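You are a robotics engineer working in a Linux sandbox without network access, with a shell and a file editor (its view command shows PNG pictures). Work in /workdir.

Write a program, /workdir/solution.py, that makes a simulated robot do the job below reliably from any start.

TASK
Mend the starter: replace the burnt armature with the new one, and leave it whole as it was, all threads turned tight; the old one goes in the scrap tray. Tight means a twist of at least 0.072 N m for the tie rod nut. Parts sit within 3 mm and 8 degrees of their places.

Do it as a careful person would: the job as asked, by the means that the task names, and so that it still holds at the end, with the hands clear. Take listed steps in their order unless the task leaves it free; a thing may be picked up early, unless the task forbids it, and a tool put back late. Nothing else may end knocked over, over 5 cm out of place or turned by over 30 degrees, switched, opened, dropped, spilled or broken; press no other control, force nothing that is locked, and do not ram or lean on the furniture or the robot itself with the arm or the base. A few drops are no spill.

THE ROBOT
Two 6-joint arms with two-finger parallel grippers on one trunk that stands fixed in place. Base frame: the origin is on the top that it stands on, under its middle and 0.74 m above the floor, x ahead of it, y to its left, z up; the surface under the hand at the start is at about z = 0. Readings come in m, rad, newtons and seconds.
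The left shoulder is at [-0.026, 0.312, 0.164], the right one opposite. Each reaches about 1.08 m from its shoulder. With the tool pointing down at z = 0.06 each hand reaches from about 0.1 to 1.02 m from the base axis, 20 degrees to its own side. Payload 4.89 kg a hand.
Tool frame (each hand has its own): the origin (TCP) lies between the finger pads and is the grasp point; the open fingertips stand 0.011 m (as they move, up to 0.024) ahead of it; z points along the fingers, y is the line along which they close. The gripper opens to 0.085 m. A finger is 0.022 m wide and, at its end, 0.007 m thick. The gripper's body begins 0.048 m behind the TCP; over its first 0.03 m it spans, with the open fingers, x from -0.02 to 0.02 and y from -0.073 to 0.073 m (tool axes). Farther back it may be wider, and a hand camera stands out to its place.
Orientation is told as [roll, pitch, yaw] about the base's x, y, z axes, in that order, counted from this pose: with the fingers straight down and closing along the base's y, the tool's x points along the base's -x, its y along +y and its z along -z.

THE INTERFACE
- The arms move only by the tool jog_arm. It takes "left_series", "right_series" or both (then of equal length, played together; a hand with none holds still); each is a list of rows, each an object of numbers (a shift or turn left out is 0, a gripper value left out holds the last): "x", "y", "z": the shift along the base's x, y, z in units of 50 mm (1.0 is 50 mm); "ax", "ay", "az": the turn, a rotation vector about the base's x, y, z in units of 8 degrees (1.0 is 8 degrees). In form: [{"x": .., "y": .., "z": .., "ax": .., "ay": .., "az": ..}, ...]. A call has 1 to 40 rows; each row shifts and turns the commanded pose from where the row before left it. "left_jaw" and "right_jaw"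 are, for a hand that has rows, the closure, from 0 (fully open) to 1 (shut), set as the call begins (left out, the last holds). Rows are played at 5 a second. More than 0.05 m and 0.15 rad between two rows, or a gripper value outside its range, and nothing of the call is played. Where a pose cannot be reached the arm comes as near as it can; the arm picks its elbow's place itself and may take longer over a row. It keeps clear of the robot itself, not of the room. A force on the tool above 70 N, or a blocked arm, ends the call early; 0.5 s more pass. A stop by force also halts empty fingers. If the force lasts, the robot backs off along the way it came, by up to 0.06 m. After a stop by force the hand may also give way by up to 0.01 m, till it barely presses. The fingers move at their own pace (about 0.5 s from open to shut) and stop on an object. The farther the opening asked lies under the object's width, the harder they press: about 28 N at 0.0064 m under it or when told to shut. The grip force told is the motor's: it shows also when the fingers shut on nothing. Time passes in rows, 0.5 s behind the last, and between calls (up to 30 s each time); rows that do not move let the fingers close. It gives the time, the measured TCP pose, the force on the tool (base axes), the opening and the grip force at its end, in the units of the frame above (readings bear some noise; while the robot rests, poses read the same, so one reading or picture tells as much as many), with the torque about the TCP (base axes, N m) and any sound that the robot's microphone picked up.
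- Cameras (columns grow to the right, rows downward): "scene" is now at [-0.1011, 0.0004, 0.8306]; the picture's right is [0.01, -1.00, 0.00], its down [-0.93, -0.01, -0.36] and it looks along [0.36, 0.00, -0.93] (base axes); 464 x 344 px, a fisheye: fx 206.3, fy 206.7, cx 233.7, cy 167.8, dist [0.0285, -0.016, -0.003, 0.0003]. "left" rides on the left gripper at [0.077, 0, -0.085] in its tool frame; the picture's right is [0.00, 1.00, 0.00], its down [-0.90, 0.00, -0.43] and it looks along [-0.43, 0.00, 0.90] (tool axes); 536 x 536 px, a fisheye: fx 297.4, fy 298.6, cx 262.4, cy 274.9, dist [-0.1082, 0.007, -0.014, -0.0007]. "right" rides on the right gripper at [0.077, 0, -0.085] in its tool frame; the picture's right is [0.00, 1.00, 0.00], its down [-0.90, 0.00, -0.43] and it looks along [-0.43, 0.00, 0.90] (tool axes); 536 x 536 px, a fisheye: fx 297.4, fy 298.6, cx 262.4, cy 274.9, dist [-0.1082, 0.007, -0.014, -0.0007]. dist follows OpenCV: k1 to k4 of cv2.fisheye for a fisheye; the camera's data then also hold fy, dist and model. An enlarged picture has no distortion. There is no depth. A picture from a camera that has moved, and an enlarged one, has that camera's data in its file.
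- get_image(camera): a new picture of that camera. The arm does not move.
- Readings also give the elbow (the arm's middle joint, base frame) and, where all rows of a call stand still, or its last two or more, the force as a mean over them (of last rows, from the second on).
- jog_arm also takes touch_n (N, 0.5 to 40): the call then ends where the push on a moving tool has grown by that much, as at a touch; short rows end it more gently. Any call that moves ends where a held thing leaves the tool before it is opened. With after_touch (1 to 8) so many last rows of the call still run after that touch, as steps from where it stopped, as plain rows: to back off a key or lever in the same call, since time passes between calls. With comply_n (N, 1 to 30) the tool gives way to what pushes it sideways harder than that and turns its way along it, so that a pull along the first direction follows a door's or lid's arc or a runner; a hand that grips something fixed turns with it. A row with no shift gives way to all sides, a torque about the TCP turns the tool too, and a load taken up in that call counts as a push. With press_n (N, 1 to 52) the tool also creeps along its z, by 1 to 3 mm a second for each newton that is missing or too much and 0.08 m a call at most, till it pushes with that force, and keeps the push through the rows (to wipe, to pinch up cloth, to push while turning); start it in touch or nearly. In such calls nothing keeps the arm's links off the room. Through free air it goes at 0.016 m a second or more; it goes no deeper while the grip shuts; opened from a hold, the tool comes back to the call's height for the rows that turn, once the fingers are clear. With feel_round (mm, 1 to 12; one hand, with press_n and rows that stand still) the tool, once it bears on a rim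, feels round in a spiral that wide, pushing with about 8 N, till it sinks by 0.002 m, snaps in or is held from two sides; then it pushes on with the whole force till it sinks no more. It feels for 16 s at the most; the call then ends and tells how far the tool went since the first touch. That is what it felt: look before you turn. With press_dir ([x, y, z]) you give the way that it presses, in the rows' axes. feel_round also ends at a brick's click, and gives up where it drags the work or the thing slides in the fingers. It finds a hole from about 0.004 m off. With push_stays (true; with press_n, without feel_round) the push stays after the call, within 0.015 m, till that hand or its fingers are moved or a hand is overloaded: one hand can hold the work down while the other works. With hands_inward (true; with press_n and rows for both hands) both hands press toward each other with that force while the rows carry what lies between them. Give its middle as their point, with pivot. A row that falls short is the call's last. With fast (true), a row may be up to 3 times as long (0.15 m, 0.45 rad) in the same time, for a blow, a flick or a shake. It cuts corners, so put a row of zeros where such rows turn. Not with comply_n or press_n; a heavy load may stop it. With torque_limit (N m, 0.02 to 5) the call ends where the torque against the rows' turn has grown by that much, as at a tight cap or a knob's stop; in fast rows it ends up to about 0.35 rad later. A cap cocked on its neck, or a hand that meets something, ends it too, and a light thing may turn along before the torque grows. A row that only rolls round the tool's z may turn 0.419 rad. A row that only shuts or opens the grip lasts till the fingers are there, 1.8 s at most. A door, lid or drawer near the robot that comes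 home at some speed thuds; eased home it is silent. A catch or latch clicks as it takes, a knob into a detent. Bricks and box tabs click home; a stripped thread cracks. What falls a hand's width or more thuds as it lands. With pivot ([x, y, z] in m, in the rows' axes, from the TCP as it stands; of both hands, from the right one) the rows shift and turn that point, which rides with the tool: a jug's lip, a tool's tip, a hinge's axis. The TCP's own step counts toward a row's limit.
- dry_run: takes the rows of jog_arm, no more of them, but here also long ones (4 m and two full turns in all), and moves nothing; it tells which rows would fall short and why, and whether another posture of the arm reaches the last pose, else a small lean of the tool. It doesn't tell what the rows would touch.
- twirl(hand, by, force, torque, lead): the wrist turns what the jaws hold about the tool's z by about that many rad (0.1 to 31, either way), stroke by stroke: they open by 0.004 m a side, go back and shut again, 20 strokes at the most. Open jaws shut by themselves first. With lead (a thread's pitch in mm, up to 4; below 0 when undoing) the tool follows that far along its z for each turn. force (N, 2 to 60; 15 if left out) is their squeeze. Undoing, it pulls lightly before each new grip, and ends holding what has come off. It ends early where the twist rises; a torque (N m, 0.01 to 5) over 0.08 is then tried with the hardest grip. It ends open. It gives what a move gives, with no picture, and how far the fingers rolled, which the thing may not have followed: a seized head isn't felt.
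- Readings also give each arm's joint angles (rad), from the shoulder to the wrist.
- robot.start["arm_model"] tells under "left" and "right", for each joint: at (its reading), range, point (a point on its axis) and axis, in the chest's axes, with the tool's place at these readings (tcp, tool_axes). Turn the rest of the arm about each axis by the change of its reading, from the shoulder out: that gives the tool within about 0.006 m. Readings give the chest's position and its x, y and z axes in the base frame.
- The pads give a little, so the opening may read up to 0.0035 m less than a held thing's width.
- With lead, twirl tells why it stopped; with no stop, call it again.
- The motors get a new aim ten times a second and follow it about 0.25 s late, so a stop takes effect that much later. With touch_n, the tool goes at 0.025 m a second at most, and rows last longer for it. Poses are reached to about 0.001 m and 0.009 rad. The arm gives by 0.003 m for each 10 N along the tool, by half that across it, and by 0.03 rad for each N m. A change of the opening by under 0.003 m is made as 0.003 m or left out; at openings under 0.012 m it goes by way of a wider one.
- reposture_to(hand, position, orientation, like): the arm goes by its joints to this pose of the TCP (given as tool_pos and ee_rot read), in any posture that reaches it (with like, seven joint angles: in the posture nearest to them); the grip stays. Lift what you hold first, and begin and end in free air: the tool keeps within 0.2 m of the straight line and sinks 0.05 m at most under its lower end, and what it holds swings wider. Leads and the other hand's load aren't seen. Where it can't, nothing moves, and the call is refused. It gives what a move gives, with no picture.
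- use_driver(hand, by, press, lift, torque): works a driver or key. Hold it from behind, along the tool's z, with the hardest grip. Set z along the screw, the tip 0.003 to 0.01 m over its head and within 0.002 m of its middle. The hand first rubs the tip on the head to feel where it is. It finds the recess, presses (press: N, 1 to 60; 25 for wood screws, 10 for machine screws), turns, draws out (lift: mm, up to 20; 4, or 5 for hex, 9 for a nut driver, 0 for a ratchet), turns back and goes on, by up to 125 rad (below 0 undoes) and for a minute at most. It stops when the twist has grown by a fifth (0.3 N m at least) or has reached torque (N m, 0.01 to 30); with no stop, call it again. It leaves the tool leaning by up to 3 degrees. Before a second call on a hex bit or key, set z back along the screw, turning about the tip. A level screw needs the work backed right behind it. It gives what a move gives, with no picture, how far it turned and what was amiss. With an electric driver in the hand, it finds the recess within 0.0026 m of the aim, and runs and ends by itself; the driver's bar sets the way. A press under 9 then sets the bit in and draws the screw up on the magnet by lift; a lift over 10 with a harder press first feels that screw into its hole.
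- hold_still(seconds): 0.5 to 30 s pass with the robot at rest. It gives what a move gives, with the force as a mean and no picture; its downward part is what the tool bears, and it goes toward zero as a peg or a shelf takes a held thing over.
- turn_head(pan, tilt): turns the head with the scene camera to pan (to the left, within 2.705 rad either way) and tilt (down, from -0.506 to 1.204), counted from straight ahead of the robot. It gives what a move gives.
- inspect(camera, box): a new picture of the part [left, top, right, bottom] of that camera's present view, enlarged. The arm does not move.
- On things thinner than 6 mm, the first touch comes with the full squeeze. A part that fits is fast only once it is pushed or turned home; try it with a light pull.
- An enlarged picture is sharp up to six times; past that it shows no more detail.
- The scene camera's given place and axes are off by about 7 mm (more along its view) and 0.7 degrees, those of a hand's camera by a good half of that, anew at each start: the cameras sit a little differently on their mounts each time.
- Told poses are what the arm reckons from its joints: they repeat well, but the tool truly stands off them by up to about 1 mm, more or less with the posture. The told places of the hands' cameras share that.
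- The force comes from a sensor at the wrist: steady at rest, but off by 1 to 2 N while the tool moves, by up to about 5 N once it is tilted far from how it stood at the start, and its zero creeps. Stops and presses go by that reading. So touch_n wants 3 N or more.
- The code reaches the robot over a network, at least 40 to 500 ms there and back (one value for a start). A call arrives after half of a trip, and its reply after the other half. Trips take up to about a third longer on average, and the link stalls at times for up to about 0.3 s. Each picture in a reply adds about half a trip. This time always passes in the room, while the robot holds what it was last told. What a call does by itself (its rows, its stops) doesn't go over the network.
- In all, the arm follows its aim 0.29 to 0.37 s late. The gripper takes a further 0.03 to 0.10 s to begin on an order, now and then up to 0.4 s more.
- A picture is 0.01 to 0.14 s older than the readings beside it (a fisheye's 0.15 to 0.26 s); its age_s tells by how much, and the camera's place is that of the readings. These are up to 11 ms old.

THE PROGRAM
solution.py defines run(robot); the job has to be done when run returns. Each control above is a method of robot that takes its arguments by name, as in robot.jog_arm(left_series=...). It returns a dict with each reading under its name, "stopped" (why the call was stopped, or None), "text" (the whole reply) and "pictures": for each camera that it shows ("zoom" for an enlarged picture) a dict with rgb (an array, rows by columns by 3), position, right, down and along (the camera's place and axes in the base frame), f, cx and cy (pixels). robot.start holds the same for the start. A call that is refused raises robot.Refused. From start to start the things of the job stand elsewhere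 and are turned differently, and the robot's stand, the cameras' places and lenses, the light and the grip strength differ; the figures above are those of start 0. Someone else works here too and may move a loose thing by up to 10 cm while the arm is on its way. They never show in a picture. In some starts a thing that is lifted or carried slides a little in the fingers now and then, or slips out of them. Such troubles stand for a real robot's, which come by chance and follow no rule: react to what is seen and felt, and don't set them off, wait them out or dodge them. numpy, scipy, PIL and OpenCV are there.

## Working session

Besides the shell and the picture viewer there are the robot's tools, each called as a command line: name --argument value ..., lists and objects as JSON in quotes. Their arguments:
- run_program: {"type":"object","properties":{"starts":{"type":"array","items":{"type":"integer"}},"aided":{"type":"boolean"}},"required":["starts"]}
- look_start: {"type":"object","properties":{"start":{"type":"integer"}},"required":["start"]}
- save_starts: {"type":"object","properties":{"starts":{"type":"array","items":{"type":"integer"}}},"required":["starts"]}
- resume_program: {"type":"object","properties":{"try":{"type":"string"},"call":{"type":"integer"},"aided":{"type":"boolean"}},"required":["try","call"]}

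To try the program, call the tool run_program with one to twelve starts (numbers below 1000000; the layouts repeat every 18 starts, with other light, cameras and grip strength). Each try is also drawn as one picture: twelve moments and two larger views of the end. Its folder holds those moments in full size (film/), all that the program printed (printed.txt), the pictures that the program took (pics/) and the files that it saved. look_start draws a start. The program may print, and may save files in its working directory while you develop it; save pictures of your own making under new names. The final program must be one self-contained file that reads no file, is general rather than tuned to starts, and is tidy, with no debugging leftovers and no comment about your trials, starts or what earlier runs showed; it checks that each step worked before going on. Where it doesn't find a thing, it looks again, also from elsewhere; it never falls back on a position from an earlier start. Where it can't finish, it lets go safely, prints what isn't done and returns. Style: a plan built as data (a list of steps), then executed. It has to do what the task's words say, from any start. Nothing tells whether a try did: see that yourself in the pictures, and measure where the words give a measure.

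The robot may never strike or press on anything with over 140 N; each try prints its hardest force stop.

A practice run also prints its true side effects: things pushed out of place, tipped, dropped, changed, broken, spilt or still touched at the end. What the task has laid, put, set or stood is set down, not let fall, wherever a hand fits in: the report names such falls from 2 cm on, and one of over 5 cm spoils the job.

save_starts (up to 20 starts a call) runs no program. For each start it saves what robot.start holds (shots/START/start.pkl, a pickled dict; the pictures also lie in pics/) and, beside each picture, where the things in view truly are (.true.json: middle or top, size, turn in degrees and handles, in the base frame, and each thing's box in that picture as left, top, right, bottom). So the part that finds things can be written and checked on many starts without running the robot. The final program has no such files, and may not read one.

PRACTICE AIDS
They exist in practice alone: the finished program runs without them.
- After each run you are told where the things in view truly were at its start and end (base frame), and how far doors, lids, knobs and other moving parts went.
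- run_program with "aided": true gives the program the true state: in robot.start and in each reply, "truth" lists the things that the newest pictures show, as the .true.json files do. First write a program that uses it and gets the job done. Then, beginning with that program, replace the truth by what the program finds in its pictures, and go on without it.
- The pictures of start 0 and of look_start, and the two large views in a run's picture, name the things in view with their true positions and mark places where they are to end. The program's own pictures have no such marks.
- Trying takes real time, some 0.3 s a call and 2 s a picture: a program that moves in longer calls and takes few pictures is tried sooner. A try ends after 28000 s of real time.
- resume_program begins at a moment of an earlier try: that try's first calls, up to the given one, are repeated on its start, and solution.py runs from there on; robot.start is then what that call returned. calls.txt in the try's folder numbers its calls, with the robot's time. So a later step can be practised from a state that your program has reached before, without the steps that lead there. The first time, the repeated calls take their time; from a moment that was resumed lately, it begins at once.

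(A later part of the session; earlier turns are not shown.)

```bash
cd /workdir; grep -l "hardest press" runs/0{16,17,18,19,20}*/log.txt; grep -c "TEXT" runs/020_start1/log.txt; grep "TEXT" runs/020_start1/log.txt | sed 's/.*TEXT//' | cut -c1-90 | sort | uniq -c | sort -rn | head; ls runs/020_start1; grep -h -o '"name": "gearbox mainshaft".\{0,120\}' shots/1/pics/*.true.json | head -2; grep -v "search\|hold_still\|DRY\|inspect" runs/020_start1/log.txt | awk '/STEP upset ..brush/{f=1} f' | head -16 | cut -c1-150
```

```text
runs/020_start16/log.txt
12
      2  fingers rolled: 18.85 | strokes: 7
      2  fingers rolled: 17.802 | strokes: 7
      2  fingers rolled: -15.708 | strokes: 6
      2  fingers rolled: -14.661 | strokes: 6
      1  fingers rolled: 1.326 | strokes: 3
      1  fingers rolled: 0.75 | strokes: 2
      1  fingers rolled: -9.425 | strokes: 4
      1  fingers rolled: -11.519 | strokes: 5
calls.txt
film
film.png
fits.pkl
log.txt
pics
printed.txt
solution.py
=== STEP upset ['brush plate']
#221 t734 travel<look<examine jog_arm series=1 [90.9 -244.0 186.1 y-76.1 l0.1] F[0.1, -0.3, 0.6] Mz0.0 w0.07 g0.0
   refine brush plate [71.8 -166.6 0.0 y13.9 l0.0]  
#225 t741 travel<sight<_upset jog_arm series=15,ft_jaw=0.106 [88.2 -162.8 181.7 y13.9 l59.8] F[-1.7, 0.3, 1.1] Mz0.12 w0.076 g0.1
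#226 t743 travel<sight<_upset jog_arm series=4 [86.7 -163.0 56.5 y13.6 l59.8] F[-1.8, 0.3, 1.7] Mz0.13 w0.076 g0.0
   refine brush plate [71.6 -166.9 0.0 y15.2 l0.0]  
#230 t746 line_up<straddle<_upset jog_arm series=1 [86.6 -162.8 57.4 y15.3 l60.1] F[-2.0, 0.4, 1.3] Mz0.16 w0.076 g0.1
#231 t748 line_up<straddle<_upset jog_arm series=1 [87.7 -162.6 56.5 y15.2 l60.1] F[-2.1, 0.3, 1.1] Mz0.15 w0.076 g0.0
#232 t749 line_up<straddle<_upset jog_arm series=1 [87.5 -162.6 56.6 y15.3 l60.1] F[-2.4, 0.6, 1.3] Mz0.19 w0.076 g0.1
#233 t752 straddle<_upset<_step jog_arm series=12,ouch_n=5 [87.2 -162.5 30.7 y15.2 l59.8] F[-2.4, 0.6, 1.7] Mz0.17 w0.076 g0.0 STOP stopped in row 11 
#234 t753 line_up<straddle<_upset jog_arm series=1 [87.5 -162.4 32.6 y15.3 l60.1] F[-2.2, -0.7, 0.9] Mz0.02 w0.076 g0.0
#235 t754 line_up<straddle<_upset jog_arm series=1 [86.7 -163.3 32.7 y15.3 l60.1] F[-2.3, -0.4, 0.5] Mz0.06 w0.076 g0.1
#236 t756 line_up<straddle<_upset jog_arm series=1 [87.0 -162.7 31.5 y15.3 l60.1] F[-2.0, -0.4, 0.5] Mz0.06 w0.076 g0.1
#237 t758 jaws<grasp<_upset<_step jog_arm series=3,ft_jaw=1.0 [87.2 -163.0 33.1 y15.4 l60.3] F[-2.6, 0.0, 4.3] Mz0.07 w0.0 g27.3
   TRUE brush plate [0.077, -0.192] y-165.0 l1 z0.0
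PROBE trouble the jaws missed the brush plate
```

```bash
cd /workdir && wc -l src/*.py && cat build.sh && cat src/d_arm.py
```

```text
   95 src/a_geom.py
  217 src/b_shapes.py
  173 src/c_view.py
  160 src/d_arm.py
  311 src/e_job.py
  298 src/f_steps.py
  187 src/g_plan.py
   73 src/z_debug.py
 1514 total
cd /workdir; if [ "$1" = final ]; then cat src/[a-y]_*.py > solution.py; else cat src/*.py > solution.py; fi; python3 -m py_compile solution.py && wc -l solution.py; rm -rf __pycache__


# ---------------------------------------------------------------- the arms

STRETCH = 0.811     # the farthest that the wrist is taken from the shoulder
# Balls (x, y, z, radius) round the fingers, the gripper's body and the camera, in the hand's frame.
HAND_BALLS = np.array([(0, y * side, z, radius) for side in (1, -1)
                       for y, z, radius in ((0.03, -0.005, 0.015), (0.052, 0.03, 0.021), (0.052, 0.065, 0.021))]
                      + [(0, 0, 0.11, 0.042), (0, 0, 0.17, 0.042), (-0.075, 0, 0.1, 0.028)])


class Arm:
    """One arm with its gripper and its camera."""

    def __init__(self, robot, side, way_to_rest):
        self.robot, self.side, self.way_to_rest = robot, side, way_to_rest
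        self.sign = 1 if side == 'right' else -1
        self.shoulder = np.array([0.06, -0.42 * self.sign, 0.164])
        self.reading = robot.start
        self.whole_view = View(robot.start['pictures'][side])
        self.lens = inv(self.pose) @ self.whole_view.told
        self.mount = None
        self.dead_ends = []     # the poses that it has fallen short of in the present step
        self.pedestal = np.array([(*self.shoulder[:2], z, radius) for z, radius in ((0.04, 0.085), (0.11, 0.07))])
        self.resting_links = np.vstack([*self.links(way_to_rest[-1])[:, ::2], self.pedestal])

    def do(self, control, **arguments):
        """Call a control of the robot; why it stopped early, if it did."""
        self.reading = getattr(self.robot, control)(**arguments)
        return self.reading['stopped']

    def read(self, name):
        return self.reading[f'{self.side}_{name}']

    @property
    def pose(self):
        return frame(self.read('tool_pos'), *self.read('ee_rot')[::-1])

    @property
    def holding(self):
        return self.read('gripper_force') > 2 and self.read('grip_width') > 0.004

    def swing(self, pose):
        """The angle of the arm's plane with the hand at that pose."""
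        x, y, _ = apply(pose, 0.242 * UP) - self.shoulder
        return np.arctan2(y, x) - self.sign * np.arcsin(min(1.0, 0.134 / np.hypot(x, y)))

    def wrist_turn(self, pose):
        """How far the wrist's last joint is from the middle of its range, anticlockwise from above."""
        return wrap(yaw_of(pose) - self.swing(pose))

    def links(self, pose):
        """Balls round the arm's links with the hand at that pose, or None if that is out of reach."""
        wrist, swing = apply(pose, 0.242 * UP), self.swing(pose)
        out = np.array([np.cos(swing), np.sin(swing), 0])
        across = np.cross(UP, out)
        bend = np.cross(across, pose[:3, 2])
        knuckle = wrist - 0.1 * bend / norm(bend)
        ahead, up = (knuckle - self.shoulder) @ out, knuckle[2] - self.shoulder[2]
        span = np.hypot(ahead, up)
        if not 0.15 < span < STRETCH or norm((wrist - self.shoulder)[:2]) < 0.16:
            return None
        slope = np.arctan2(up, ahead) + np.arccos((0.425 ** 2 + span ** 2 - 0.392 ** 2) / (0.85 * span))
        elbow = self.shoulder + 0.425 * (np.cos(slope) * out + np.sin(slope) * UP)
        inward = self.sign * across
        limbs = [(self.shoulder, self.shoulder + 0.158 * inward, 0.06),
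                 (self.shoulder + 0.138 * inward, elbow + 0.138 * inward, 0.05),
                 (elbow, elbow + 0.147 * inward, 0.06), (elbow, knuckle - 0.127 * inward, 0.04),
                 (knuckle - 0.147 * inward, knuckle, 0.042), (knuckle, wrist, 0.045)]
        return np.array([np.c_[np.linspace(a, b, 8), np.full(8, radius)] for a, b, radius in limbs])

    def within_reach(self, pose):
        """That pose, drawn toward the shoulder as far as it takes to reach it."""
        toward = (self.shoulder - pose[:3, 3]) * (1, 1, 0)
        for distance in np.arange(0, 0.15, 0.005):
            nearer = shift(*toward * distance / norm(toward)) @ pose
            if self.links(nearer) is not None:
                return nearer
        return pose

    def coordinates(self, pose):
        """Place, yaw, pitch and roll, with the yaw unwound as the wrist has to turn."""
        roll, pitch, yaw = Rotation.from_matrix(pose[:3, :3]).as_euler('xyz')
        return np.r_[pose[:3, 3], self.swing(pose) + wrap(yaw - self.swing(pose)), pitch, roll]

    def line(self, start, end, stride, turn=0.13):
        """The poses along the straight way from start to end, without the start."""
        start, end = self.coordinates(start), self.coordinates(end)
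        count = int(max(norm(end[:3] - start[:3]) / stride, norm(end[3:] - start[3:]) / turn)) + 1
        return [self.within_reach(frame(values[:3], *values[3:])) for values in np.linspace(start, end, count + 1)[1:]]

    def rows(self, goals, *steps):
        """The rows that lead straight through the goals."""
        poses = [self.pose]
        for goal in goals:
            poses += self.line(poses[-1], goal, *steps)
        rows = []
        for before, after in zip(poses, poses[1:]):
            turn = Rotation.from_matrix(after[:3, :3] @ before[:3, :3].T).as_rotvec()
            row = np.r_[(after - before)[:3, 3] / 0.05, turn / np.radians(8)]
            rows.append(dict(zip(('x', 'y', 'z', 'ax', 'ay', 'az'), row.tolist())))
        return rows

    def can_go(self, *goals):
        """Whether the robot finds the way through the goals in reach and clear of itself."""
        if any(np.allclose(goal[:2], end[:2], atol=0.02) for goal, end in product(goals[1:], self.dead_ends)):
            return False
        ways = (self.rows(goals, 0.04 * coarse, 0.13 * coarse) for coarse in (1, 1.5, 2, 3, 5, 10))
        rows = next(rows for rows in ways if len(rows) <= 40)
        return 'short' not in self.robot.dry_run(**{f'{self.side}_series': rows})['text']

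    def move(self, *goals, stride=0.04, opening=None, **options):
        """Go straight through the goals; whether a touch or anything else stopped the arm."""
        rows = self.rows(goals, stride)
        if opening is not None:
            options[f'{self.side}_jaw'] = 1 - opening / 0.085
        return any(self.do('jog_arm', **{f'{self.side}_series': rows[first:first + 40]}, **options)
                   for first in range(0, len(rows), 40))

    def go(self, goal, **options):
        """A move that has to arrive."""
        if self.move(goal, **options):
            raise Trouble(f'the {self.side} arm was stopped: {self.reading["stopped"]}')
        if norm((self.pose - goal)[:3, 3]) > 0.006:
            self.dead_ends.append(goal)
            raise Trouble(f'the {self.side} arm fell short')

    def at_height(self, z):
        """The hand's pose, straight above or below where it is."""
        return shift(z=z - self.pose[2, 3]) @ self.pose

    def line_up(self, goal, point):
        """Go to the goal, and correct until that point of the hand's frame is right at its place."""
        if not np.allclose(self.pose[:3, :3], goal[:3, :3], atol=0.008) or apart(self.pose, goal) > 0.002:
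            self.go(goal)
        for slack in np.linspace(0.0004, 0.0008, 5):
            missing = apply(goal, point) - apply(self.pose, point)
            if norm(missing * (1, 1, 0.7)) < slack:
                return
            self.go(shift(*missing - missing.clip(-0.001, 0.001) / 3) @ self.pose)

    def jaws(self, opening):
        self.do('jog_arm', **{f'{self.side}_series': [{}] * 3, f'{self.side}_jaw': max(0.0, 1 - opening / 0.085)})

    def twist(self):
        """The mean torque on the wrist about the vertical."""
        readings = []
        for _ in range(4):
            self.do('hold_still', seconds=0.5)
            readings.append(self.read('moment')[2])
        return np.mean(readings)

    def picture(self, points, margin=0.012):
        """An enlarged picture of the points, with a level margin round them."""
        self.do('hold_still', seconds=0.5)
        self.whole_view.told = self.pose @ self.lens
        mount = self.whole_view.mount = np.zeros(6) if self.mount is None else self.mount
        cloud = np.vstack([np.add(points, (*margin * way, 0)) for way in around(12)])
        reply = self.robot.inspect(camera=self.side, box=self.whole_view.frame_round(cloud))
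        return View(reply['pictures']['zoom'], mount)
```

```bash
cd /workdir && cat src/e_job.py
```

```text
# ---------------------------------------------------------------- the work place

CRUISE = ROD_TOP + 0.016    # nothing that the hand carries goes across lower than this
ROOM = 0.02                 # a gap that counts as ample
NO_ROOM = -0.008            # the gap at which the balls round the arm are more than generous
SELF_GAP = 0.018            # what the robot keeps between its own parts
YAWS = np.arange(8) * FULL / 8
# Where the hand stands over the starter to set up its camera: quarter turns, and offsets to choose from.
STANDS = ((0, [0.08]), (0, [0]), (1, [0.08, 0.04, 0]), (2, [0]), (2, [0.08, 0.04]), (3, [0.08, 0.04, 0]))


class Bench:
    """The robot at its bench: what it knows of the things there, and how it gets about and looks."""

    def __init__(self, robot):
        self.robot = robot
        self.arms = [Arm(robot, 'left', [shift(0.35, 0.15, 0.4)]),
                     Arm(robot, 'right', [shift(0.33, -0.33, 0.65), frame((0.13, -0.12, 0.69), 0.9)])]
        self.arm = self.worker = None               # the arm that is out, and the one that suits the starter
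        self.held = self.hold = None                # the part in the jaws, and its pose in the hand's frame
        self.wood = self.wall = self.leaflets = None
        self.pans = cycle((-0.6, -0.9, -0.3))
        parts = [nut('first nut', ROD), nut('second nut', -ROD), end_cover(), brush_plate(),
                 armature('burnt armature'), armature('new armature', colour='copper', place='loose')]
        self.parts = {part.name: part for part in parts}
        self.starter = Thing('starter', self.starter_outline(), 0.06, ROD_TOP, HALF, 'blue')
        self.tray = scrap_tray()

    def other(self, arm):
        return self.arms[arm is self.arms[0]]

    def parts_in(self, *places):
        return [part for part in self.parts.values() if part.place in places]

    def starter_outline(self):
        """The starter as it looks from above with the parts that are on it now."""
        on = {part.name: part for part in self.parts_in('starter')}
        top = on.get('end cover') or on.get('brush plate')
        return np.vstack([BASE_PLATE, moved(top.outline, top.seat) if top else CASE_RIM,
                          *(moved(ROD_END, shift(x)) for x in (ROD, -ROD))])

    @property
    def hang(self):
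        """How far the fingers, or what they hold, reach under the TCP."""
        return self.held.hang if self.held else TIPS

    # -- keeping clear

    def posts(self):
        """Upright cylinders (x, y, radius, height) round what stands on the bench."""
        posts = [(*self.starter.pose[:2, 3], 0.03, 0.132)]
        posts += [(*apply(self.starter.pose, (x, 0, 0))[:2], 0.01, ROD_TOP) for x in (ROD, -ROD)]
        for part in self.parts_in('loose'):
            radius, height = (part.reach, 2 * part.radius) if part.lying else (part.radius + 0.1 * part.height, part.height)
            posts.append((*part.middle[:2], radius, part.level + height))
        return np.array(posts)

    def to_leaflets(self, points):
        """How far each point is from the leaflets, which lean back from their front edges."""
        x, y, z = points.T[..., None]
        before = 0.9 * (self.leaflets[:, 0] + 0.5 * z - x)
        return np.hypot(before.clip(0), y - self.leaflets[:, 1]).min(1, initial=1.0)

    def gap(self, arm, pose, posts, at):
        """The least gap round the arm, up to ROOM; the hand may come close to the posts `at` its work."""
        links = arm.links(pose)
        if links is None or abs(arm.wrist_turn(pose)) > 2.85:
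            return -1.0
        hand, forearm = np.c_[apply(pose, HAND_BALLS[:, :3]), HAND_BALLS[:, 3]], np.vstack(links[3:])
        # The arm stays over the small things that lie about, and over taller ones away from the work.
        for balls, clutter in (hand[-3:], 0.015), (forearm, 0.05):
            away = norm(balls[:, :2] - self.starter.pose[:2, 3], axis=1) + balls[:, 3] > 0.5
            if np.any(balls[:, 2] - balls[:, 3] < np.where(away, 0.2, clutter)):
                return -1.0
        others = (norm(posts[:, :2] - at[:2], axis=1) > posts[:, 2] + 0.012) | (posts[:, 3] > at[2] + 0.05)
        resting = self.other(arm).resting_links
        own = min(between(hand, np.vstack([*links[:2], arm.pedestal, resting])), between(forearm, resting)) - SELF_GAP
        gaps = [ROOM, max(own, own / 3)]        # the robot has the last word on its own parts
        for balls, things in ((links.reshape(-1, 4), posts), (hand, posts[others])):
            x, y, z, radius = balls.T[..., None]
            beside = np.hypot(x - things[:, 0], y - things[:, 1]) - things[:, 2]
            gaps += [np.min(np.hypot(beside.clip(0), (z - things[:, 3]).clip(0)) - radius, initial=ROOM),
                     np.min(y - radius - self.wall), np.min(self.to_leaflets(balls[:, :3]) - balls[:, 3])]
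        return min(gaps)

    def above(self, pose, hang=0.0):
        """The pose raised until what hangs from the hand is at cruising height."""
        return self.arm.within_reach(shift(z=max(0.0, CRUISE + max(hang, self.hang) - pose[2, 3])) @ pose)

    def room(self, way, posts, hang=0.0):
        """The least gap round the arm in some poses in a row, and on its way there."""
        arm, at, room = self.arm, apply(way[0], -PAD * UP), ROOM
        for pose in way:
            room = min(room, self.gap(arm, pose, posts, at))
            if room < NO_ROOM:
                return room
        top = self.above(way[0], hang)
        down, across = (top, *arm.line(top, way[0], 0.06, 1.0)), arm.line(self.above(arm.pose), top, 0.1, 1.0)
        return min(room, *(self.gap(arm, pose, posts, at) for pose in down),
                   *(self.gap(arm, pose, posts, at) + ROOM / 2 for pose in across))

    def passable(self, way, hang=0.0):
        """Whether the robot itself agrees to some poses in a row, and to the way there."""
        stops = way[::-1][::1 + len(way) // 7][::-1]
        return self.arm.can_go(self.above(self.arm.pose), self.above(way[0], hang), way[0], *stops)

    def best(self, ways, what, hang=0.0, enough=np.inf):
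        """The first passable way with enough room; else the best by room, then by an upright hand and an easy wrist."""
        posts, rated = self.posts(), []
        for way in ways:
            room = self.room(way, posts, hang)
            if room > enough:
                if self.passable(way, hang):
                    return way
            elif room > NO_ROOM:
                strain = 0.012 * np.mean([lean_of(pose) for pose in way]) + 0.0004 * abs(self.arm.wrist_turn(way[0]))
                rated.append((strain - room, way))
        for _, way in sorted(rated, key=lambda pair: pair[0])[:20]:
            if self.passable(way, hang):
                return way
        raise Cramped(f'the {self.arm.side} arm has no room to {what}')

    def travel(self, goal, opening=None):
        """Up, across at cruising height and down to the goal."""
        for stop, jaws in (self.above(self.arm.pose), None), (self.above(goal), opening), (goal, None):
            if jaws or not np.allclose(stop[:3, 3], self.arm.pose[:3, 3], atol=0.002) \
                    or not np.allclose(stop, self.arm.pose, atol=0.02):
                self.arm.go(stop, opening=jaws, stride=0.03 if self.held else 0.04)

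    def use(self, arm):
        """Send the arm that is out to rest and bring out this one, or none."""
        if self.arm not in (arm, None):
            for stop in self.above(self.arm.pose, 0.12), *self.arm.way_to_rest:
                self.arm.go(stop)
        if arm not in (self.arm, None):
            for stop in arm.way_to_rest[-2::-1]:
                arm.go(stop)
        self.arm = arm
        if arm and arm.mount is None:
            self.calibrate()

    # -- looking

    def overview(self):
        """The bench from the head camera, with both arms out of the way."""
        arm = self.arm
        self.use(None)
        self.robot.turn_head(pan=next(self.pans), tilt=1.1)
        whole = View(self.robot.get_image(camera='scene')['pictures']['scene'])
        area = np.array(list(product((0.05, 0.6), (-0.72, 0.1), [0])))
        view = View(self.robot.inspect(camera='scene', box=whole.frame_round(area))['pictures']['zoom'])
        self.use(arm)
        return view

    def look(self, points, margin, level=0.0, yaws=YAWS):
        """A picture of the points, with the camera as straight over them as the arm allows."""
        level, middle = max(level, CRUISE + self.hang + 0.005), (np.min(points, 0) + np.max(points, 0)) / 2
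        ways = [[frame(middle[:2], yaw, lean) @ shift(0.08, 0, level / np.cos(lean) + 0.08 * np.tan(lean))]
                for yaw, lean in product(yaws, LEANS)]
        self.travel(self.best(ways, 'look there')[0])
        return self.arm.picture(points, margin)

    def spot(self, view, thing, within=np.inf):
        """Place a thing roughly by its colour, within that distance of where it was; whether it shows."""
        near = norm(GROUND - thing.middle[:2], axis=-1) < within
        middle = view.patch(thing.colour, {'blue': 0.01, 'red': 0.025, 'copper': 0.055}[thing.colour], near)
        if middle is not None:
            thing.pose, thing.lost = frame(middle, yaw_of(thing.pose)), True
        return middle is not None

    def stances(self, thing, place, step, tilt=0.0):
        """All the ways in which the thing may rest at that place and pitch."""
        if tilt == QUARTER:
            yaws = np.arange(0, FULL, 3 * step / thing.height)
        elif thing.period:
            count = 2 + int(thing.period * thing.radius / step / 1.5)
            yaws = yaw_of(thing.pose) + np.linspace(-0.5, 0.5, count) * thing.period
        else:
            yaws = [yaw_of(self.arm.pose)]
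        return [thing.resting(place, yaw, tilt) for yaw in yaws]

    def footing(self, view, thing, places):
        """Less than 1 for a small thing at places low down and off the wood, where bolts and holes look like it."""
        wood = uniform_filter(view.ground('wood').astype(float), 9)
        share = map_coordinates(wood, (places[:, :2] - GROUND[0, 0]).T / CELL, order=1)
        return np.where((places[:, 2] < 0.05) & thing.small, np.minimum(0.55 + 0.7 * share, 1), 1)

    def odds(self, view, thing, places, decoys):
        """How likely the thing is at each of the places: more so near where it was, and not where others are."""
        taken = [(decoy, 0.006) for decoy in decoys]
        for other in self.parts.values():
            if other is not thing and thing.tilts and (other.threaded or other.place != 'starter'):
                middle = apply(self.starter.pose, other.seat[:3, 3]) if other.place == 'starter' else other.middle
                taken.append((middle, min(thing.reach, other.reach)))
        vacant = np.all([self.to_leaflets(places * (1, 1, 0)) > 0.01,
                         *(norm((places - middle)[:, :2], axis=1) > radius for middle, radius in taken)], 0)
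        return vacant * self.footing(view, thing, places) / (1 + 2 * norm((places - thing.middle)[:, :2], axis=1))

    def match(self, view, thing, pose, radius, lifts=(0.0,), turn=0.06):
        """The pose near the given one at which the thing's outline fits the picture, and its score."""
        if on_its_side(pose):
            turns = spread(max(turn, 0.12 * thing.small), 0.02)
        else:
            turns = spread(turn, 0.001 / thing.radius) if thing.period else [yaw_of(self.arm.pose) - yaw_of(pose)]
        middle = shift(*apply(pose, UP * thing.height / 2))
        poses = [middle @ frame(UP * lift, yaw) @ inv(middle) @ pose for yaw, lift in product(turns, lifts)]
        return search(view, thing.outline_at(pose), poses, radius, 0.0007)

    def identify(self, view, thing, sites, step, decoys=()):
        """The thing's likeliest pose, any way up, round any of the sites (place, radius); and its score."""
        found, give = [(-np.inf, thing.pose, 0.0)], 0.003 if thing.tilts and not thing.small else 0.0
        for (place, radius), tilt in product(sites, (0.0, *thing.tilts)):
            stances = self.stances(thing, place, step, tilt)
            outline = thing.outline_at(stances[0])
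            pose, score = search(view, outline, stances, radius, step,
                                 lambda slides: self.odds(view, thing, place + slides, decoys))
            if score > SURE:
                odds = self.odds(view, thing, apply(pose, [UP * thing.height / 2]), decoys)[0]
                pose, score = self.match(view, thing, pose, step, spread(give, 0.003))
                worth = (odds * score - 0.7 * SURE) * np.sqrt(view.edges(outline, pose)[0].sum())
                found.append((worth, pose, score))
        return max(found, key=lambda each: each[0])[1:]

    def hunt(self, thing, attempt, decoys):
        """A wide look for a thing round where it was; later attempts look from elsewhere. Whether it shows."""
        perches = thing.perches if norm(thing.middle[:2] - self.starter.pose[:2, 3]) < 0.06 else ()
        centre = thing.middle[:2] + 0.14 * around(4)[attempt % 4] * (attempt > 3)
        try:
            view = self.look([(*centre, 0)], 0.13, level=0.27)
        except Cramped:
            if attempt <= 3:
                raise
            return False
        places = [centre] if attempt == 1 else [centre, *(centre + 0.115 * around(6))]
        if thing.colour and attempt != 2 and self.spot(view, thing, 0.2 if attempt <= 3 else np.inf):
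            places = [thing.middle[:2]]
        sites = [(np.r_[place, 0], 0.07) for place in places] + [(apply(self.starter.pose, UP * z), 0.05) for z in perches]
        thing.pose, score = self.identify(view, thing, sites, np.clip(thing.reach / 20, 0.001, 0.003), decoys)
        return score > SURE

    def examine(self, thing, yaws):
        """A close look at where the thing is thought to be: the score, the pose and the picture."""
        if thing.lost and thing.tilts:
            view = self.look([thing.middle], thing.reach + 0.012, yaws=yaws)
            sites = [(np.r_[thing.middle[:2], thing.level + lift], 0.008) for lift in ([0] if thing.small else (0.003, 0.01))]
            pose, score = self.identify(view, thing, sites, 0.001)
        else:
            view = self.look(thing.points, 0.016, yaws=yaws)
            pose, score = self.match(view, thing, thing.pose, 0.008, turn=min(0.05 + 0.004 / thing.radius, 0.55))
        seen = replace(thing, pose=pose)
        score *= self.footing(view, thing, seen.middle[None])[0]
        return score, refine([view], thing.outline_at(pose), pose, seen.freedom), view

    def find(self, thing):
        """See from above exactly where a thing is, and which way up; the picture."""
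        self.starter.outline = self.starter_outline()
        last, decoys, sightings = thing.pose, [], [(0.0, None, None)]
        for attempt in range(int(thing.lost), 8):
            if attempt == 3 and thing.colour and not self.held and self.spot(self.overview(), thing):
                last = thing.pose
            if not attempt or self.hunt(thing, attempt, decoys):
                sightings.append(self.examine(thing, yaw_of(thing.pose) + (YAWS[::4] if thing is self.starter else YAWS)))
                if sightings[-1][0] > thing.clear:
                    break
                decoys += [thing.middle] * bool(attempt)
            thing.pose, thing.lost = last, True
        score, pose, view = max(sightings, key=lambda each: each[0])
        if score < SURE:
            raise Trouble(f'the {thing.name} is not to be seen')
        thing.pose, thing.lost = pose, False
        return view

    def calibrate(self):
        """Learn how the working hand's camera sits, by looking at the starter from all round."""
        arm, starter = self.arm, self.starter
        starter.outline = self.starter_outline()
        if starter.lost:
            view = self.look(starter.points, 0.06, level=0.27)
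            stances = [shift(z=z) @ pose for z in spread(0.01, 0.01)
                       for pose in self.stances(starter, starter.middle[:2], 0.003)]
            rough, score = search(view, starter.outline, stances, 0.04, 0.003)
            if score < SURE:
                raise Trouble('the starter is not to be seen')
            starter.pose = frame(rough[:2, 3], yaw_of(rough))
        stands = [[starter.pose @ frame(yaw=turn * QUARTER) @ shift(x, 0, 0.19) for x in offsets]
                  for turn, offsets in STANDS]
        views, rows, tops = [], [0.1 * np.eye(2, 5)], [0.1 * starter.pose[:2, 3]]
        for poses in sorted(stands, key=lambda poses: arm.wrist_turn(poses[0])):
            poses = [pose for pose in poses if self.room([pose], self.posts()) > 0.005 and self.passable([pose])]
            if not poses:
                continue
            self.travel(poses[0], opening=0.085)
            view = arm.picture(starter.points, 0.025)
            poses = [shift(z=z) @ starter.pose for z in spread(0.02, 0.004)]
            pose, _ = search(view, starter.outline, poses, 0.024, 0.002)
            pose, score = self.match(view, starter, pose, 0.003, spread(0.004, 0.001))
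            if score > SURE:
                pose = refine([view], starter.outline, pose, (0.002,) * 3 + (0.01, 0.01, 0.03))
                views.append(view)
                rows.append(np.c_[np.eye(3)[:, :2], -view.told[:3, :3]])
                tops.append(apply(pose, 0.13 * UP) - 0.13 * UP)
        if len(views) < 2 + starter.lost:
            starter.lost = True
            raise Cramped(f'the {arm.side} camera has too few views of the starter')
        solution = np.linalg.lstsq(np.vstack(rows), np.concatenate(tops), rcond=None)[0]
        views[0].mount = np.r_[solution[2:], 0, 0, 0]
        pose = refine(views, starter.outline, frame(solution[:2], yaw_of(starter.pose)),
                      (0.005, 0.005, 0, 0.001, 0.001, 0.05), (0.004,) * 3 + (0.01,) * 3, (8, 6, 4, 3, 2, 1.5, 1.5))
        arm.mount, starter.pose, starter.lost = views[0].mount, frame(pose[:2, 3], yaw_of(pose)), False
```

```bash
cd /workdir && cat src/f_steps.py
```

```text
# ---------------------------------------------------------------- handling the parts

HOVER = 0.035       # how far over a grip the hand stops for a last look
TRAY_FLOOR = 0.004


class Hands(Bench):
    """Taking, carrying and putting down."""

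    def choose(self, part, ways):
        """The best of the ways to take the part; if possible at a yaw that has not failed, and a flat one as before."""
        fresh = [way for way in ways if all(abs(wrap(yaw_of(way[0]) - snag, HALF)) > 0.3 for snag in part.snags)]
        square = [way for way in fresh if part.period >= QUARTER and abs(way[0][:3, 1] @ part.pose[:3, 1]) > 0.9]
        for some in square, fresh:
            with suppress(Cramped):
                return self.best(some, '', part.hang)
        return self.best(ways, f'take the {part.name}', part.hang)

    def sight(self, part, ways=Part.grips):
        """Bring the open jaws over a part and see exactly how it sits."""
        seated = part.place == 'starter'
        views = [self.find(self.starter if seated else part)]
        if seated:
            part.pose = self.starter.pose @ part.seat
        self.travel(shift(z=HOVER) @ self.choose(part, ways(part))[0], part.span + part.play)
        if seated and not part.threaded:
            return
        views.append(self.arm.picture(part.points, 0.016))
        radius, lifts = (0.0, np.arange(-0.001, 0.015, 0.0007)) if seated else (0.002, spread(0.014, 0.001))
        turn = part.period / 2 if part.threaded and not part.lying else 0.06
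        pose, score = self.match(views[1], part, part.pose, radius, lifts, turn)
        if part.small and not seated and not part.lying:
            flipped = self.match(views[1], part, part.pose @ frame(UP * part.height, pitch=HALF), radius, lifts, turn)
            pose, score = flipped if flipped[1] > 1.2 * score else (pose, score)
        if score < SURE:
            part.place, part.lost = 'loose', True
            raise Trouble(f'the {part.name} is no longer there')
        if seated:
            part.pose = refine(views[1:], part.outline, pose, (0, 0, 0.001, 0, 0, 0.1))
            return
        # Along this line of sight, the part is where the view from above crosses it, or else right on the bench.
        seen = replace(part, pose=pose)
        ray = seen.middle - views[1].camera[:3, 3]
        ray /= ray[2]
        rise = (part.middle - seen.middle)[:2] @ ray[:2] / (ray[:2] @ ray[:2] + 0.02)
        rise = rise if seen.level + rise > 0.004 else -seen.level
        part.pose = refine(views, part.outline_at(pose), shift(*rise * ray) @ pose, part.freedom)

    def straddle(self, part, ways=Part.grips):
        """Lower the open jaws round the part that was just sighted; the way that they go on."""
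        arm, way = self.arm, self.choose(part, ways(part))
        grip, hover = way[0], shift(z=HOVER) @ way[0]
        if not np.allclose(hover, arm.pose, atol=0.6):
            self.travel(hover)
        arm.line_up(hover, -PAD * UP)
        touched = arm.move(arm.at_height(grip[2, 3]), stride=0.003, touch_n=5)
        short = (arm.pose - grip)[2, 3]
        if short > (0.014 if part.tilt else 0.004):
            part.snags += (yaw_of(grip),)
            raise Trouble(f'the fingers met something on their way to the {part.name}')
        arm.line_up(shift(z=short + 0.0015) @ grip if touched or short > 0.0015 else grip, -PAD * UP)
        return way

    def unscrew(self, nut):
        """Turn a nut until it comes off its rod and stays in the jaws."""
        for _ in range(6):
            self.sight(nut)
            self.straddle(nut)
            self.arm.do('twirl', hand=self.arm.side, by=-31, force=20, torque=1.0, lead=-1.0)
            if self.arm.holding:
                nut.pose[2, 3] = self.arm.pose[2, 3] - PAD - nut.grip
                return
        raise Trouble(f'the {nut.name} does not come off')

    def grasp(self, part, z):
        """Close the jaws on the part between them, note how it sits there, and lift the hand to height z."""
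        arm, place = self.arm, part.place
        arm.jaws(0 if part.threaded or part.tilt else part.span - 0.0045 - 0.001 * part.weight)
        if not (arm.holding and -0.0035 < arm.read('grip_width') - part.span < 0.1 * part.span):
            part.place, part.lost, part.snags = 'loose', True, (*part.snags, yaw_of(arm.pose))
            raise Trouble(f'the jaws missed the {part.name}')
        start = arm.pose
        hold = inv(start) @ part.pose
        pitch = frame(pitch=pitch_of(hold))
        yaw = yaw_of(pitch.T @ hold)
        yaw = yaw - part.period * round(wrap(yaw, HALF) / part.period) if part.period >= QUARTER else 0
        self.hold = shift(hold[0, 3], 0, hold[2, 3]) @ pitch @ frame(yaw=yaw)
        self.held, part.place, part.pose, part.snags = part, 'hand', start @ self.hold, ()
        if arm.move(arm.within_reach(arm.at_height(z)), stride=0.004, touch_n=5 + part.weight) and arm.holding:
            arm.move(start, stride=0.002, touch_n=5 + part.weight)
            self.release(place)
            part.lost, part.perches = True, ()
            raise Trouble(f'the {part.name} sticks')
        self.check_grip()

    def take(self, part):
        """Get the part into the jaws, whichever way up it is, and lift it clear."""
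        if part.threaded and part.place == 'starter':
            self.unscrew(part)
        else:
            self.sight(part)
            self.straddle(part)
        self.grasp(part, max(CRUISE + part.hang, self.arm.pose[2, 3] + 0.01))

    def check_grip(self):
        if not self.arm.holding:
            raise Trouble(f'the {self.held.name} has left the jaws')

    def check_hold(self):
        """See whether the held part has slid or turned in the jaws; too little of a nut shows there to tell."""
        arm, part = self.arm, self.held
        if part.threaded:
            return self.check_grip()
        pads, outline = arm.pose @ shift(z=-PAD), moved(part.outline, shift(z=PAD) @ self.hold)
        view = arm.picture(apply(pads, outline[:, :3]), 0.016)
        self.check_grip()
        turn = 0.3 if part.period >= QUARTER else 0.0
        slips = [[shift(x, 0, z) for x, z in product(spread(0.005, 0.001), np.arange(-0.01, 0.0035, 0.001))],
                 [frame(pitch=angle) for angle in spread(0.2, 0.02)], [frame(yaw=angle) for angle in spread(turn, 0.02)]]
        found = pads
        for moves in slips * 2:
            found, _ = search(view, outline, [found @ move for move in moves], 0, 0.001)
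        found = refine([view], outline, found, (0.002, 0.001, 0.002, 0, 0.03, turn / 6))
        (shown, before, _), (_, after, _) = (view.edges(outline, pose) for pose in (pads, found))
        moved_by = norm(after - before, axis=1)[shown].max(initial=0) * view.pixel(pads[:3, 3])
        old, new = (search(view, outline, [pose], 0, 0.001)[1] for pose in (pads, found))
        if moved_by > 0.0015 and new > max(SURE, 1.1 * old):
            self.hold = inv(arm.pose) @ found @ shift(z=PAD) @ self.hold

    def lower(self, goal):
        """Bring the held part straight down till it bears; how far over the goal the hand is then."""
        arm = self.arm
        stopped = arm.move(arm.at_height(goal[2, 3] - 0.014), stride=0.001, touch_n=4 + self.held.weight)
        self.check_grip()
        if not stopped:
            raise Trouble(f'nothing bears the {self.held.name}')
        return (arm.pose - goal)[2, 3]

    def leave(self, place):
        """Note that the held part is out of the jaws, under where it was."""
        part = self.held
        part.pose = self.arm.pose @ self.hold
        part.pose, part.place, self.held = part.resting(part.middle[:2], yaw_of(part.pose), part.tilt), place, None

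    def release(self, place):
        """Open the jaws where the part has come to rest, and rise."""
        self.leave(place)
        self.arm.jaws(self.arm.read('grip_width') + 0.014)
        self.arm.go(self.above(self.arm.pose), stride=0.01)

    def descend(self, pose, gap):
        """Carry the held part to that gap over the pose, feeling for anything in the way."""
        arm, part = self.arm, self.held
        self.travel(self.above(pose @ inv(self.hold)))
        self.check_hold()
        goal = shift(z=gap) @ pose @ inv(self.hold)
        arm.line_up(self.above(goal), self.hold[:3, 3])
        if arm.move(goal, stride=0.004, touch_n=4 + part.weight):
            self.check_grip()
            raise Trouble(f'the {part.name} met something on its way down')

    def on_site(self, part, site):
        """The part's pose on a site, the same way up as it was; the site's yaw is that of the hand."""
        return site @ part.resting((0, 0), yaw_of(self.hold), part.tilt)

    def put_down(self, site, place):
        pose = self.on_site(self.held, site)
        self.descend(pose, 0.02)
        if self.lower(pose @ inv(self.hold)) > 0.012:
            raise Trouble(f'something is under the {self.held.name}')
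        self.release(place)

    def ways_down(self, part, site):
        """The ways to put a part on a site and, if it has fallen, to go on and turn it there."""
        there = replace(part, pose=self.on_site(part, site))
        down = there.pose @ inv(self.hold)
        return [[down, shift(z=CRUISE) @ way[0], *way] for way in there.turnings()] if part.tilt else [[down]]

    def bare_site(self, part):
        """Where a part can be put: on bare bench between the arms, leaving the wide places free."""
        middle, loose = self.starter.pose[:2, 3] * (0.9, 0.6), self.parts_in('loose')
        turns = YAWS[[0, 1, 7, 2, 6, 3, 5, 4]] if part.tilt else YAWS[[0, 2, 6, 4]]
        for margin in np.linspace(0.015, 0.005, 8):
            need = max(part.reach if part.lying else part.radius, (part.span + part.play) / 2, 0.018) + margin
            room = distance_transform_edt(self.wood) * CELL
            for other in self.starter, *loose:
                room = np.minimum(room, norm(GROUND - other.middle[:2], axis=-1) - max(other.radius, other.height / 2))
            spots, room = (table[::3, ::3][room[::3, ::3] > need] for table in (GROUND, room))
            crowding = sum((0.14 - norm(spots - other.middle[:2], axis=1)).clip(0) for other in loose if other.colour)
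            crowding += sum((0.2 - norm(spots - arm.shoulder[:2], axis=1)).clip(0) for arm in self.arms)
            spots = spots[np.argsort(norm(spots - middle, axis=1) + 3 * room + 3 * crowding)[:200]]
            sites = (frame(spot, self.arm.swing(frame(spot)) + turn) for spot, turn in product(spots, turns))
            with suppress(Cramped):
                way = self.best((way for site in sites for way in self.ways_down(part, site)), '', part.hang, 0.7 * ROOM)
                site = frame(apply(way[0] @ self.hold, UP * part.height / 2)[:2], yaw_of(way[0]))
                view = self.look([site[:3, 3]], 0.1, yaws=yaw_of(site) + YAWS)
                for other in loose:
                    if other.colour:
                        self.spot(view, other, 0.13)
                distance = norm(GROUND - site[:2, 3], axis=-1)
                good = view.ground('wood')[distance < need - 0.005].mean() > 0.975
                good = good and self.room(way, self.posts()) > NO_ROOM
                if part.tilt or not good:       # no spot is tried twice for turning a part
                    self.wood &= distance > 0.006
                if good:
                    return site
        raise Cramped(f'the {self.arm.side} arm finds no bare spot for the {part.name}')

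    def set_aside(self, part):
        """Put a part on bare bench; for one that is on the starter, the site is found before it is taken."""
        if part.place == 'loose':
            self.take(part)
        if part.place == 'starter':
            self.hold = shift(z=-part.hang)
        site = self.bare_site(part)
        if part.place == 'starter':
            self.take(part)
        self.put_down(site, 'loose')

    def turn_over(self, part):
        """Give a fallen part one turn toward upright, where it lies."""
        self.sight(part, Part.turnings)
        if not part.tilt:
            return
        _, lifted, turned, end = self.straddle(part, Part.turnings)
        self.grasp(part, lifted[2, 3])
        self.arm.go(turned, stride=0.01)
        self.lower(end)
        self.release('loose')
        part.lost = True

    def stand_up(self, part):
        """Turn a loose part until it is the right way up, moving it to where there is room for that."""
        for _ in range(6):
            self.find(part)
            if not part.tilt:
                return
            try:
                self.turn_over(part)
            except Cramped:
                self.set_aside(part)
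        raise Trouble(f'the {part.name} does not stand up')

    def starter_has_moved(self):
        """Whether the end of the base plate that shows beside the hand is off its known place."""
        pose = self.starter.pose
        near = BASE_PLATE[BASE_PLATE[:, 0] * (pose[:3, 0] @ self.arm.pose[:3, 0]) < 0]
        found, score = search(self.arm.picture(apply(pose, near[:, :3])), near, [pose], 0.008, 0.0007)
        return score < SURE or apart(found, pose) > 0.002

    def insert(self):
        """Put the held part on its seat, feeling round a little where it does not go in at once."""
        arm, part, starter = self.arm, self.held, self.starter
        ways = [[starter.pose @ part.seat @ frame(yaw=turn) @ inv(self.hold)] for turn in (0, HALF)]
        goal = self.best(ways, f'put the {part.name} on', enough=ROOM / 2 if part.period >= QUARTER else np.inf)[0]
        seat, gap = inv(starter.pose) @ goal @ self.hold, part.entry - part.seat[2, 3]
        self.travel(self.above(goal))
        if self.starter_has_moved():
            self.find(starter)
        self.descend(starter.pose @ seat, gap)
        for offset in ((0, 0), *(0.0009 * around(6)), *(0.0018 * around(8))):
            goal = shift(*offset) @ starter.pose @ seat @ inv(self.hold)
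            arm.line_up(shift(z=gap) @ goal, self.hold[:3, 3])
            if self.lower(goal) < part.rise + 0.002:
                return self.release('starter')
            arm.go(arm.at_height(goal[2, 3] + gap), stride=0.004)
            self.check_hold()
        raise Trouble(f'the {part.name} does not go home')

    def lay_in_tray(self):
        """Put the held armature in the tray on its side; if it is upright, lower it about its foot."""
        arm, part = self.arm, self.held
        self.find(self.tray)
        headings = np.add.outer((0, HALF), spread(0.5, 0.25)).ravel()
        if part.lying:
            sites = [self.tray.pose @ frame(UP * TRAY_FLOOR, heading) for heading in headings]
            way = self.best([[self.on_site(part, site) @ inv(self.hold)] for site in sites], 'reach into the tray')
            return self.put_down(frame(sites[0][:3, 3], yaw_of(way[0])), 'tray')
        slant = np.radians(np.linspace(14, 87, 24))
        heights = np.maximum(part.grip * np.cos(slant) + 0.004 * np.sin(slant),
                             (part.grip - 0.0325) * np.cos(slant) + part.radius * np.sin(slant)) + TRAY_FLOOR + 0.0015
        runs = part.grip * (np.sin(slant.clip(0, np.radians(62))) - np.sin(slant[0])) - 0.012
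        ways = [[self.tray.pose @ frame(yaw=heading) @ frame((run, 0, height), facing, lean * np.cos(facing)) @ shift(z=PAD)
                 for run, height, lean in zip(runs, heights, np.radians(np.linspace(*leans, len(slant))))]
                for heading, facing, *leans in product(headings, (0, HALF), (30, 42), (0, 12, 24, 36))]
        way = self.best(ways, 'reach into the tray')
        self.travel(shift(z=0.06) @ way[0])
        arm.move(shift(z=0.012) @ way[0], stride=0.004, touch_n=5)
        if not arm.move(shift(z=-0.03) @ way[0], stride=0.001, touch_n=3) or not arm.holding:
            raise Trouble(f'the {part.name} did not meet the floor of the tray')
        pads = apply(arm.pose, -PAD * UP)[2]
        way = [shift(z=min(0.0, pads - height)) @ pose for pose, height in zip(way, heights)]
        if arm.move(*way, stride=0.003, touch_n=15) and arm.pose[2, 3] > way[-1][2, 3] + 0.008:
            raise Trouble(f'the {part.name} does not lie down')
        self.release('tray')
        part.pose = part.resting(self.tray.pose[:3, 3], yaw_of(part.pose), QUARTER)
```

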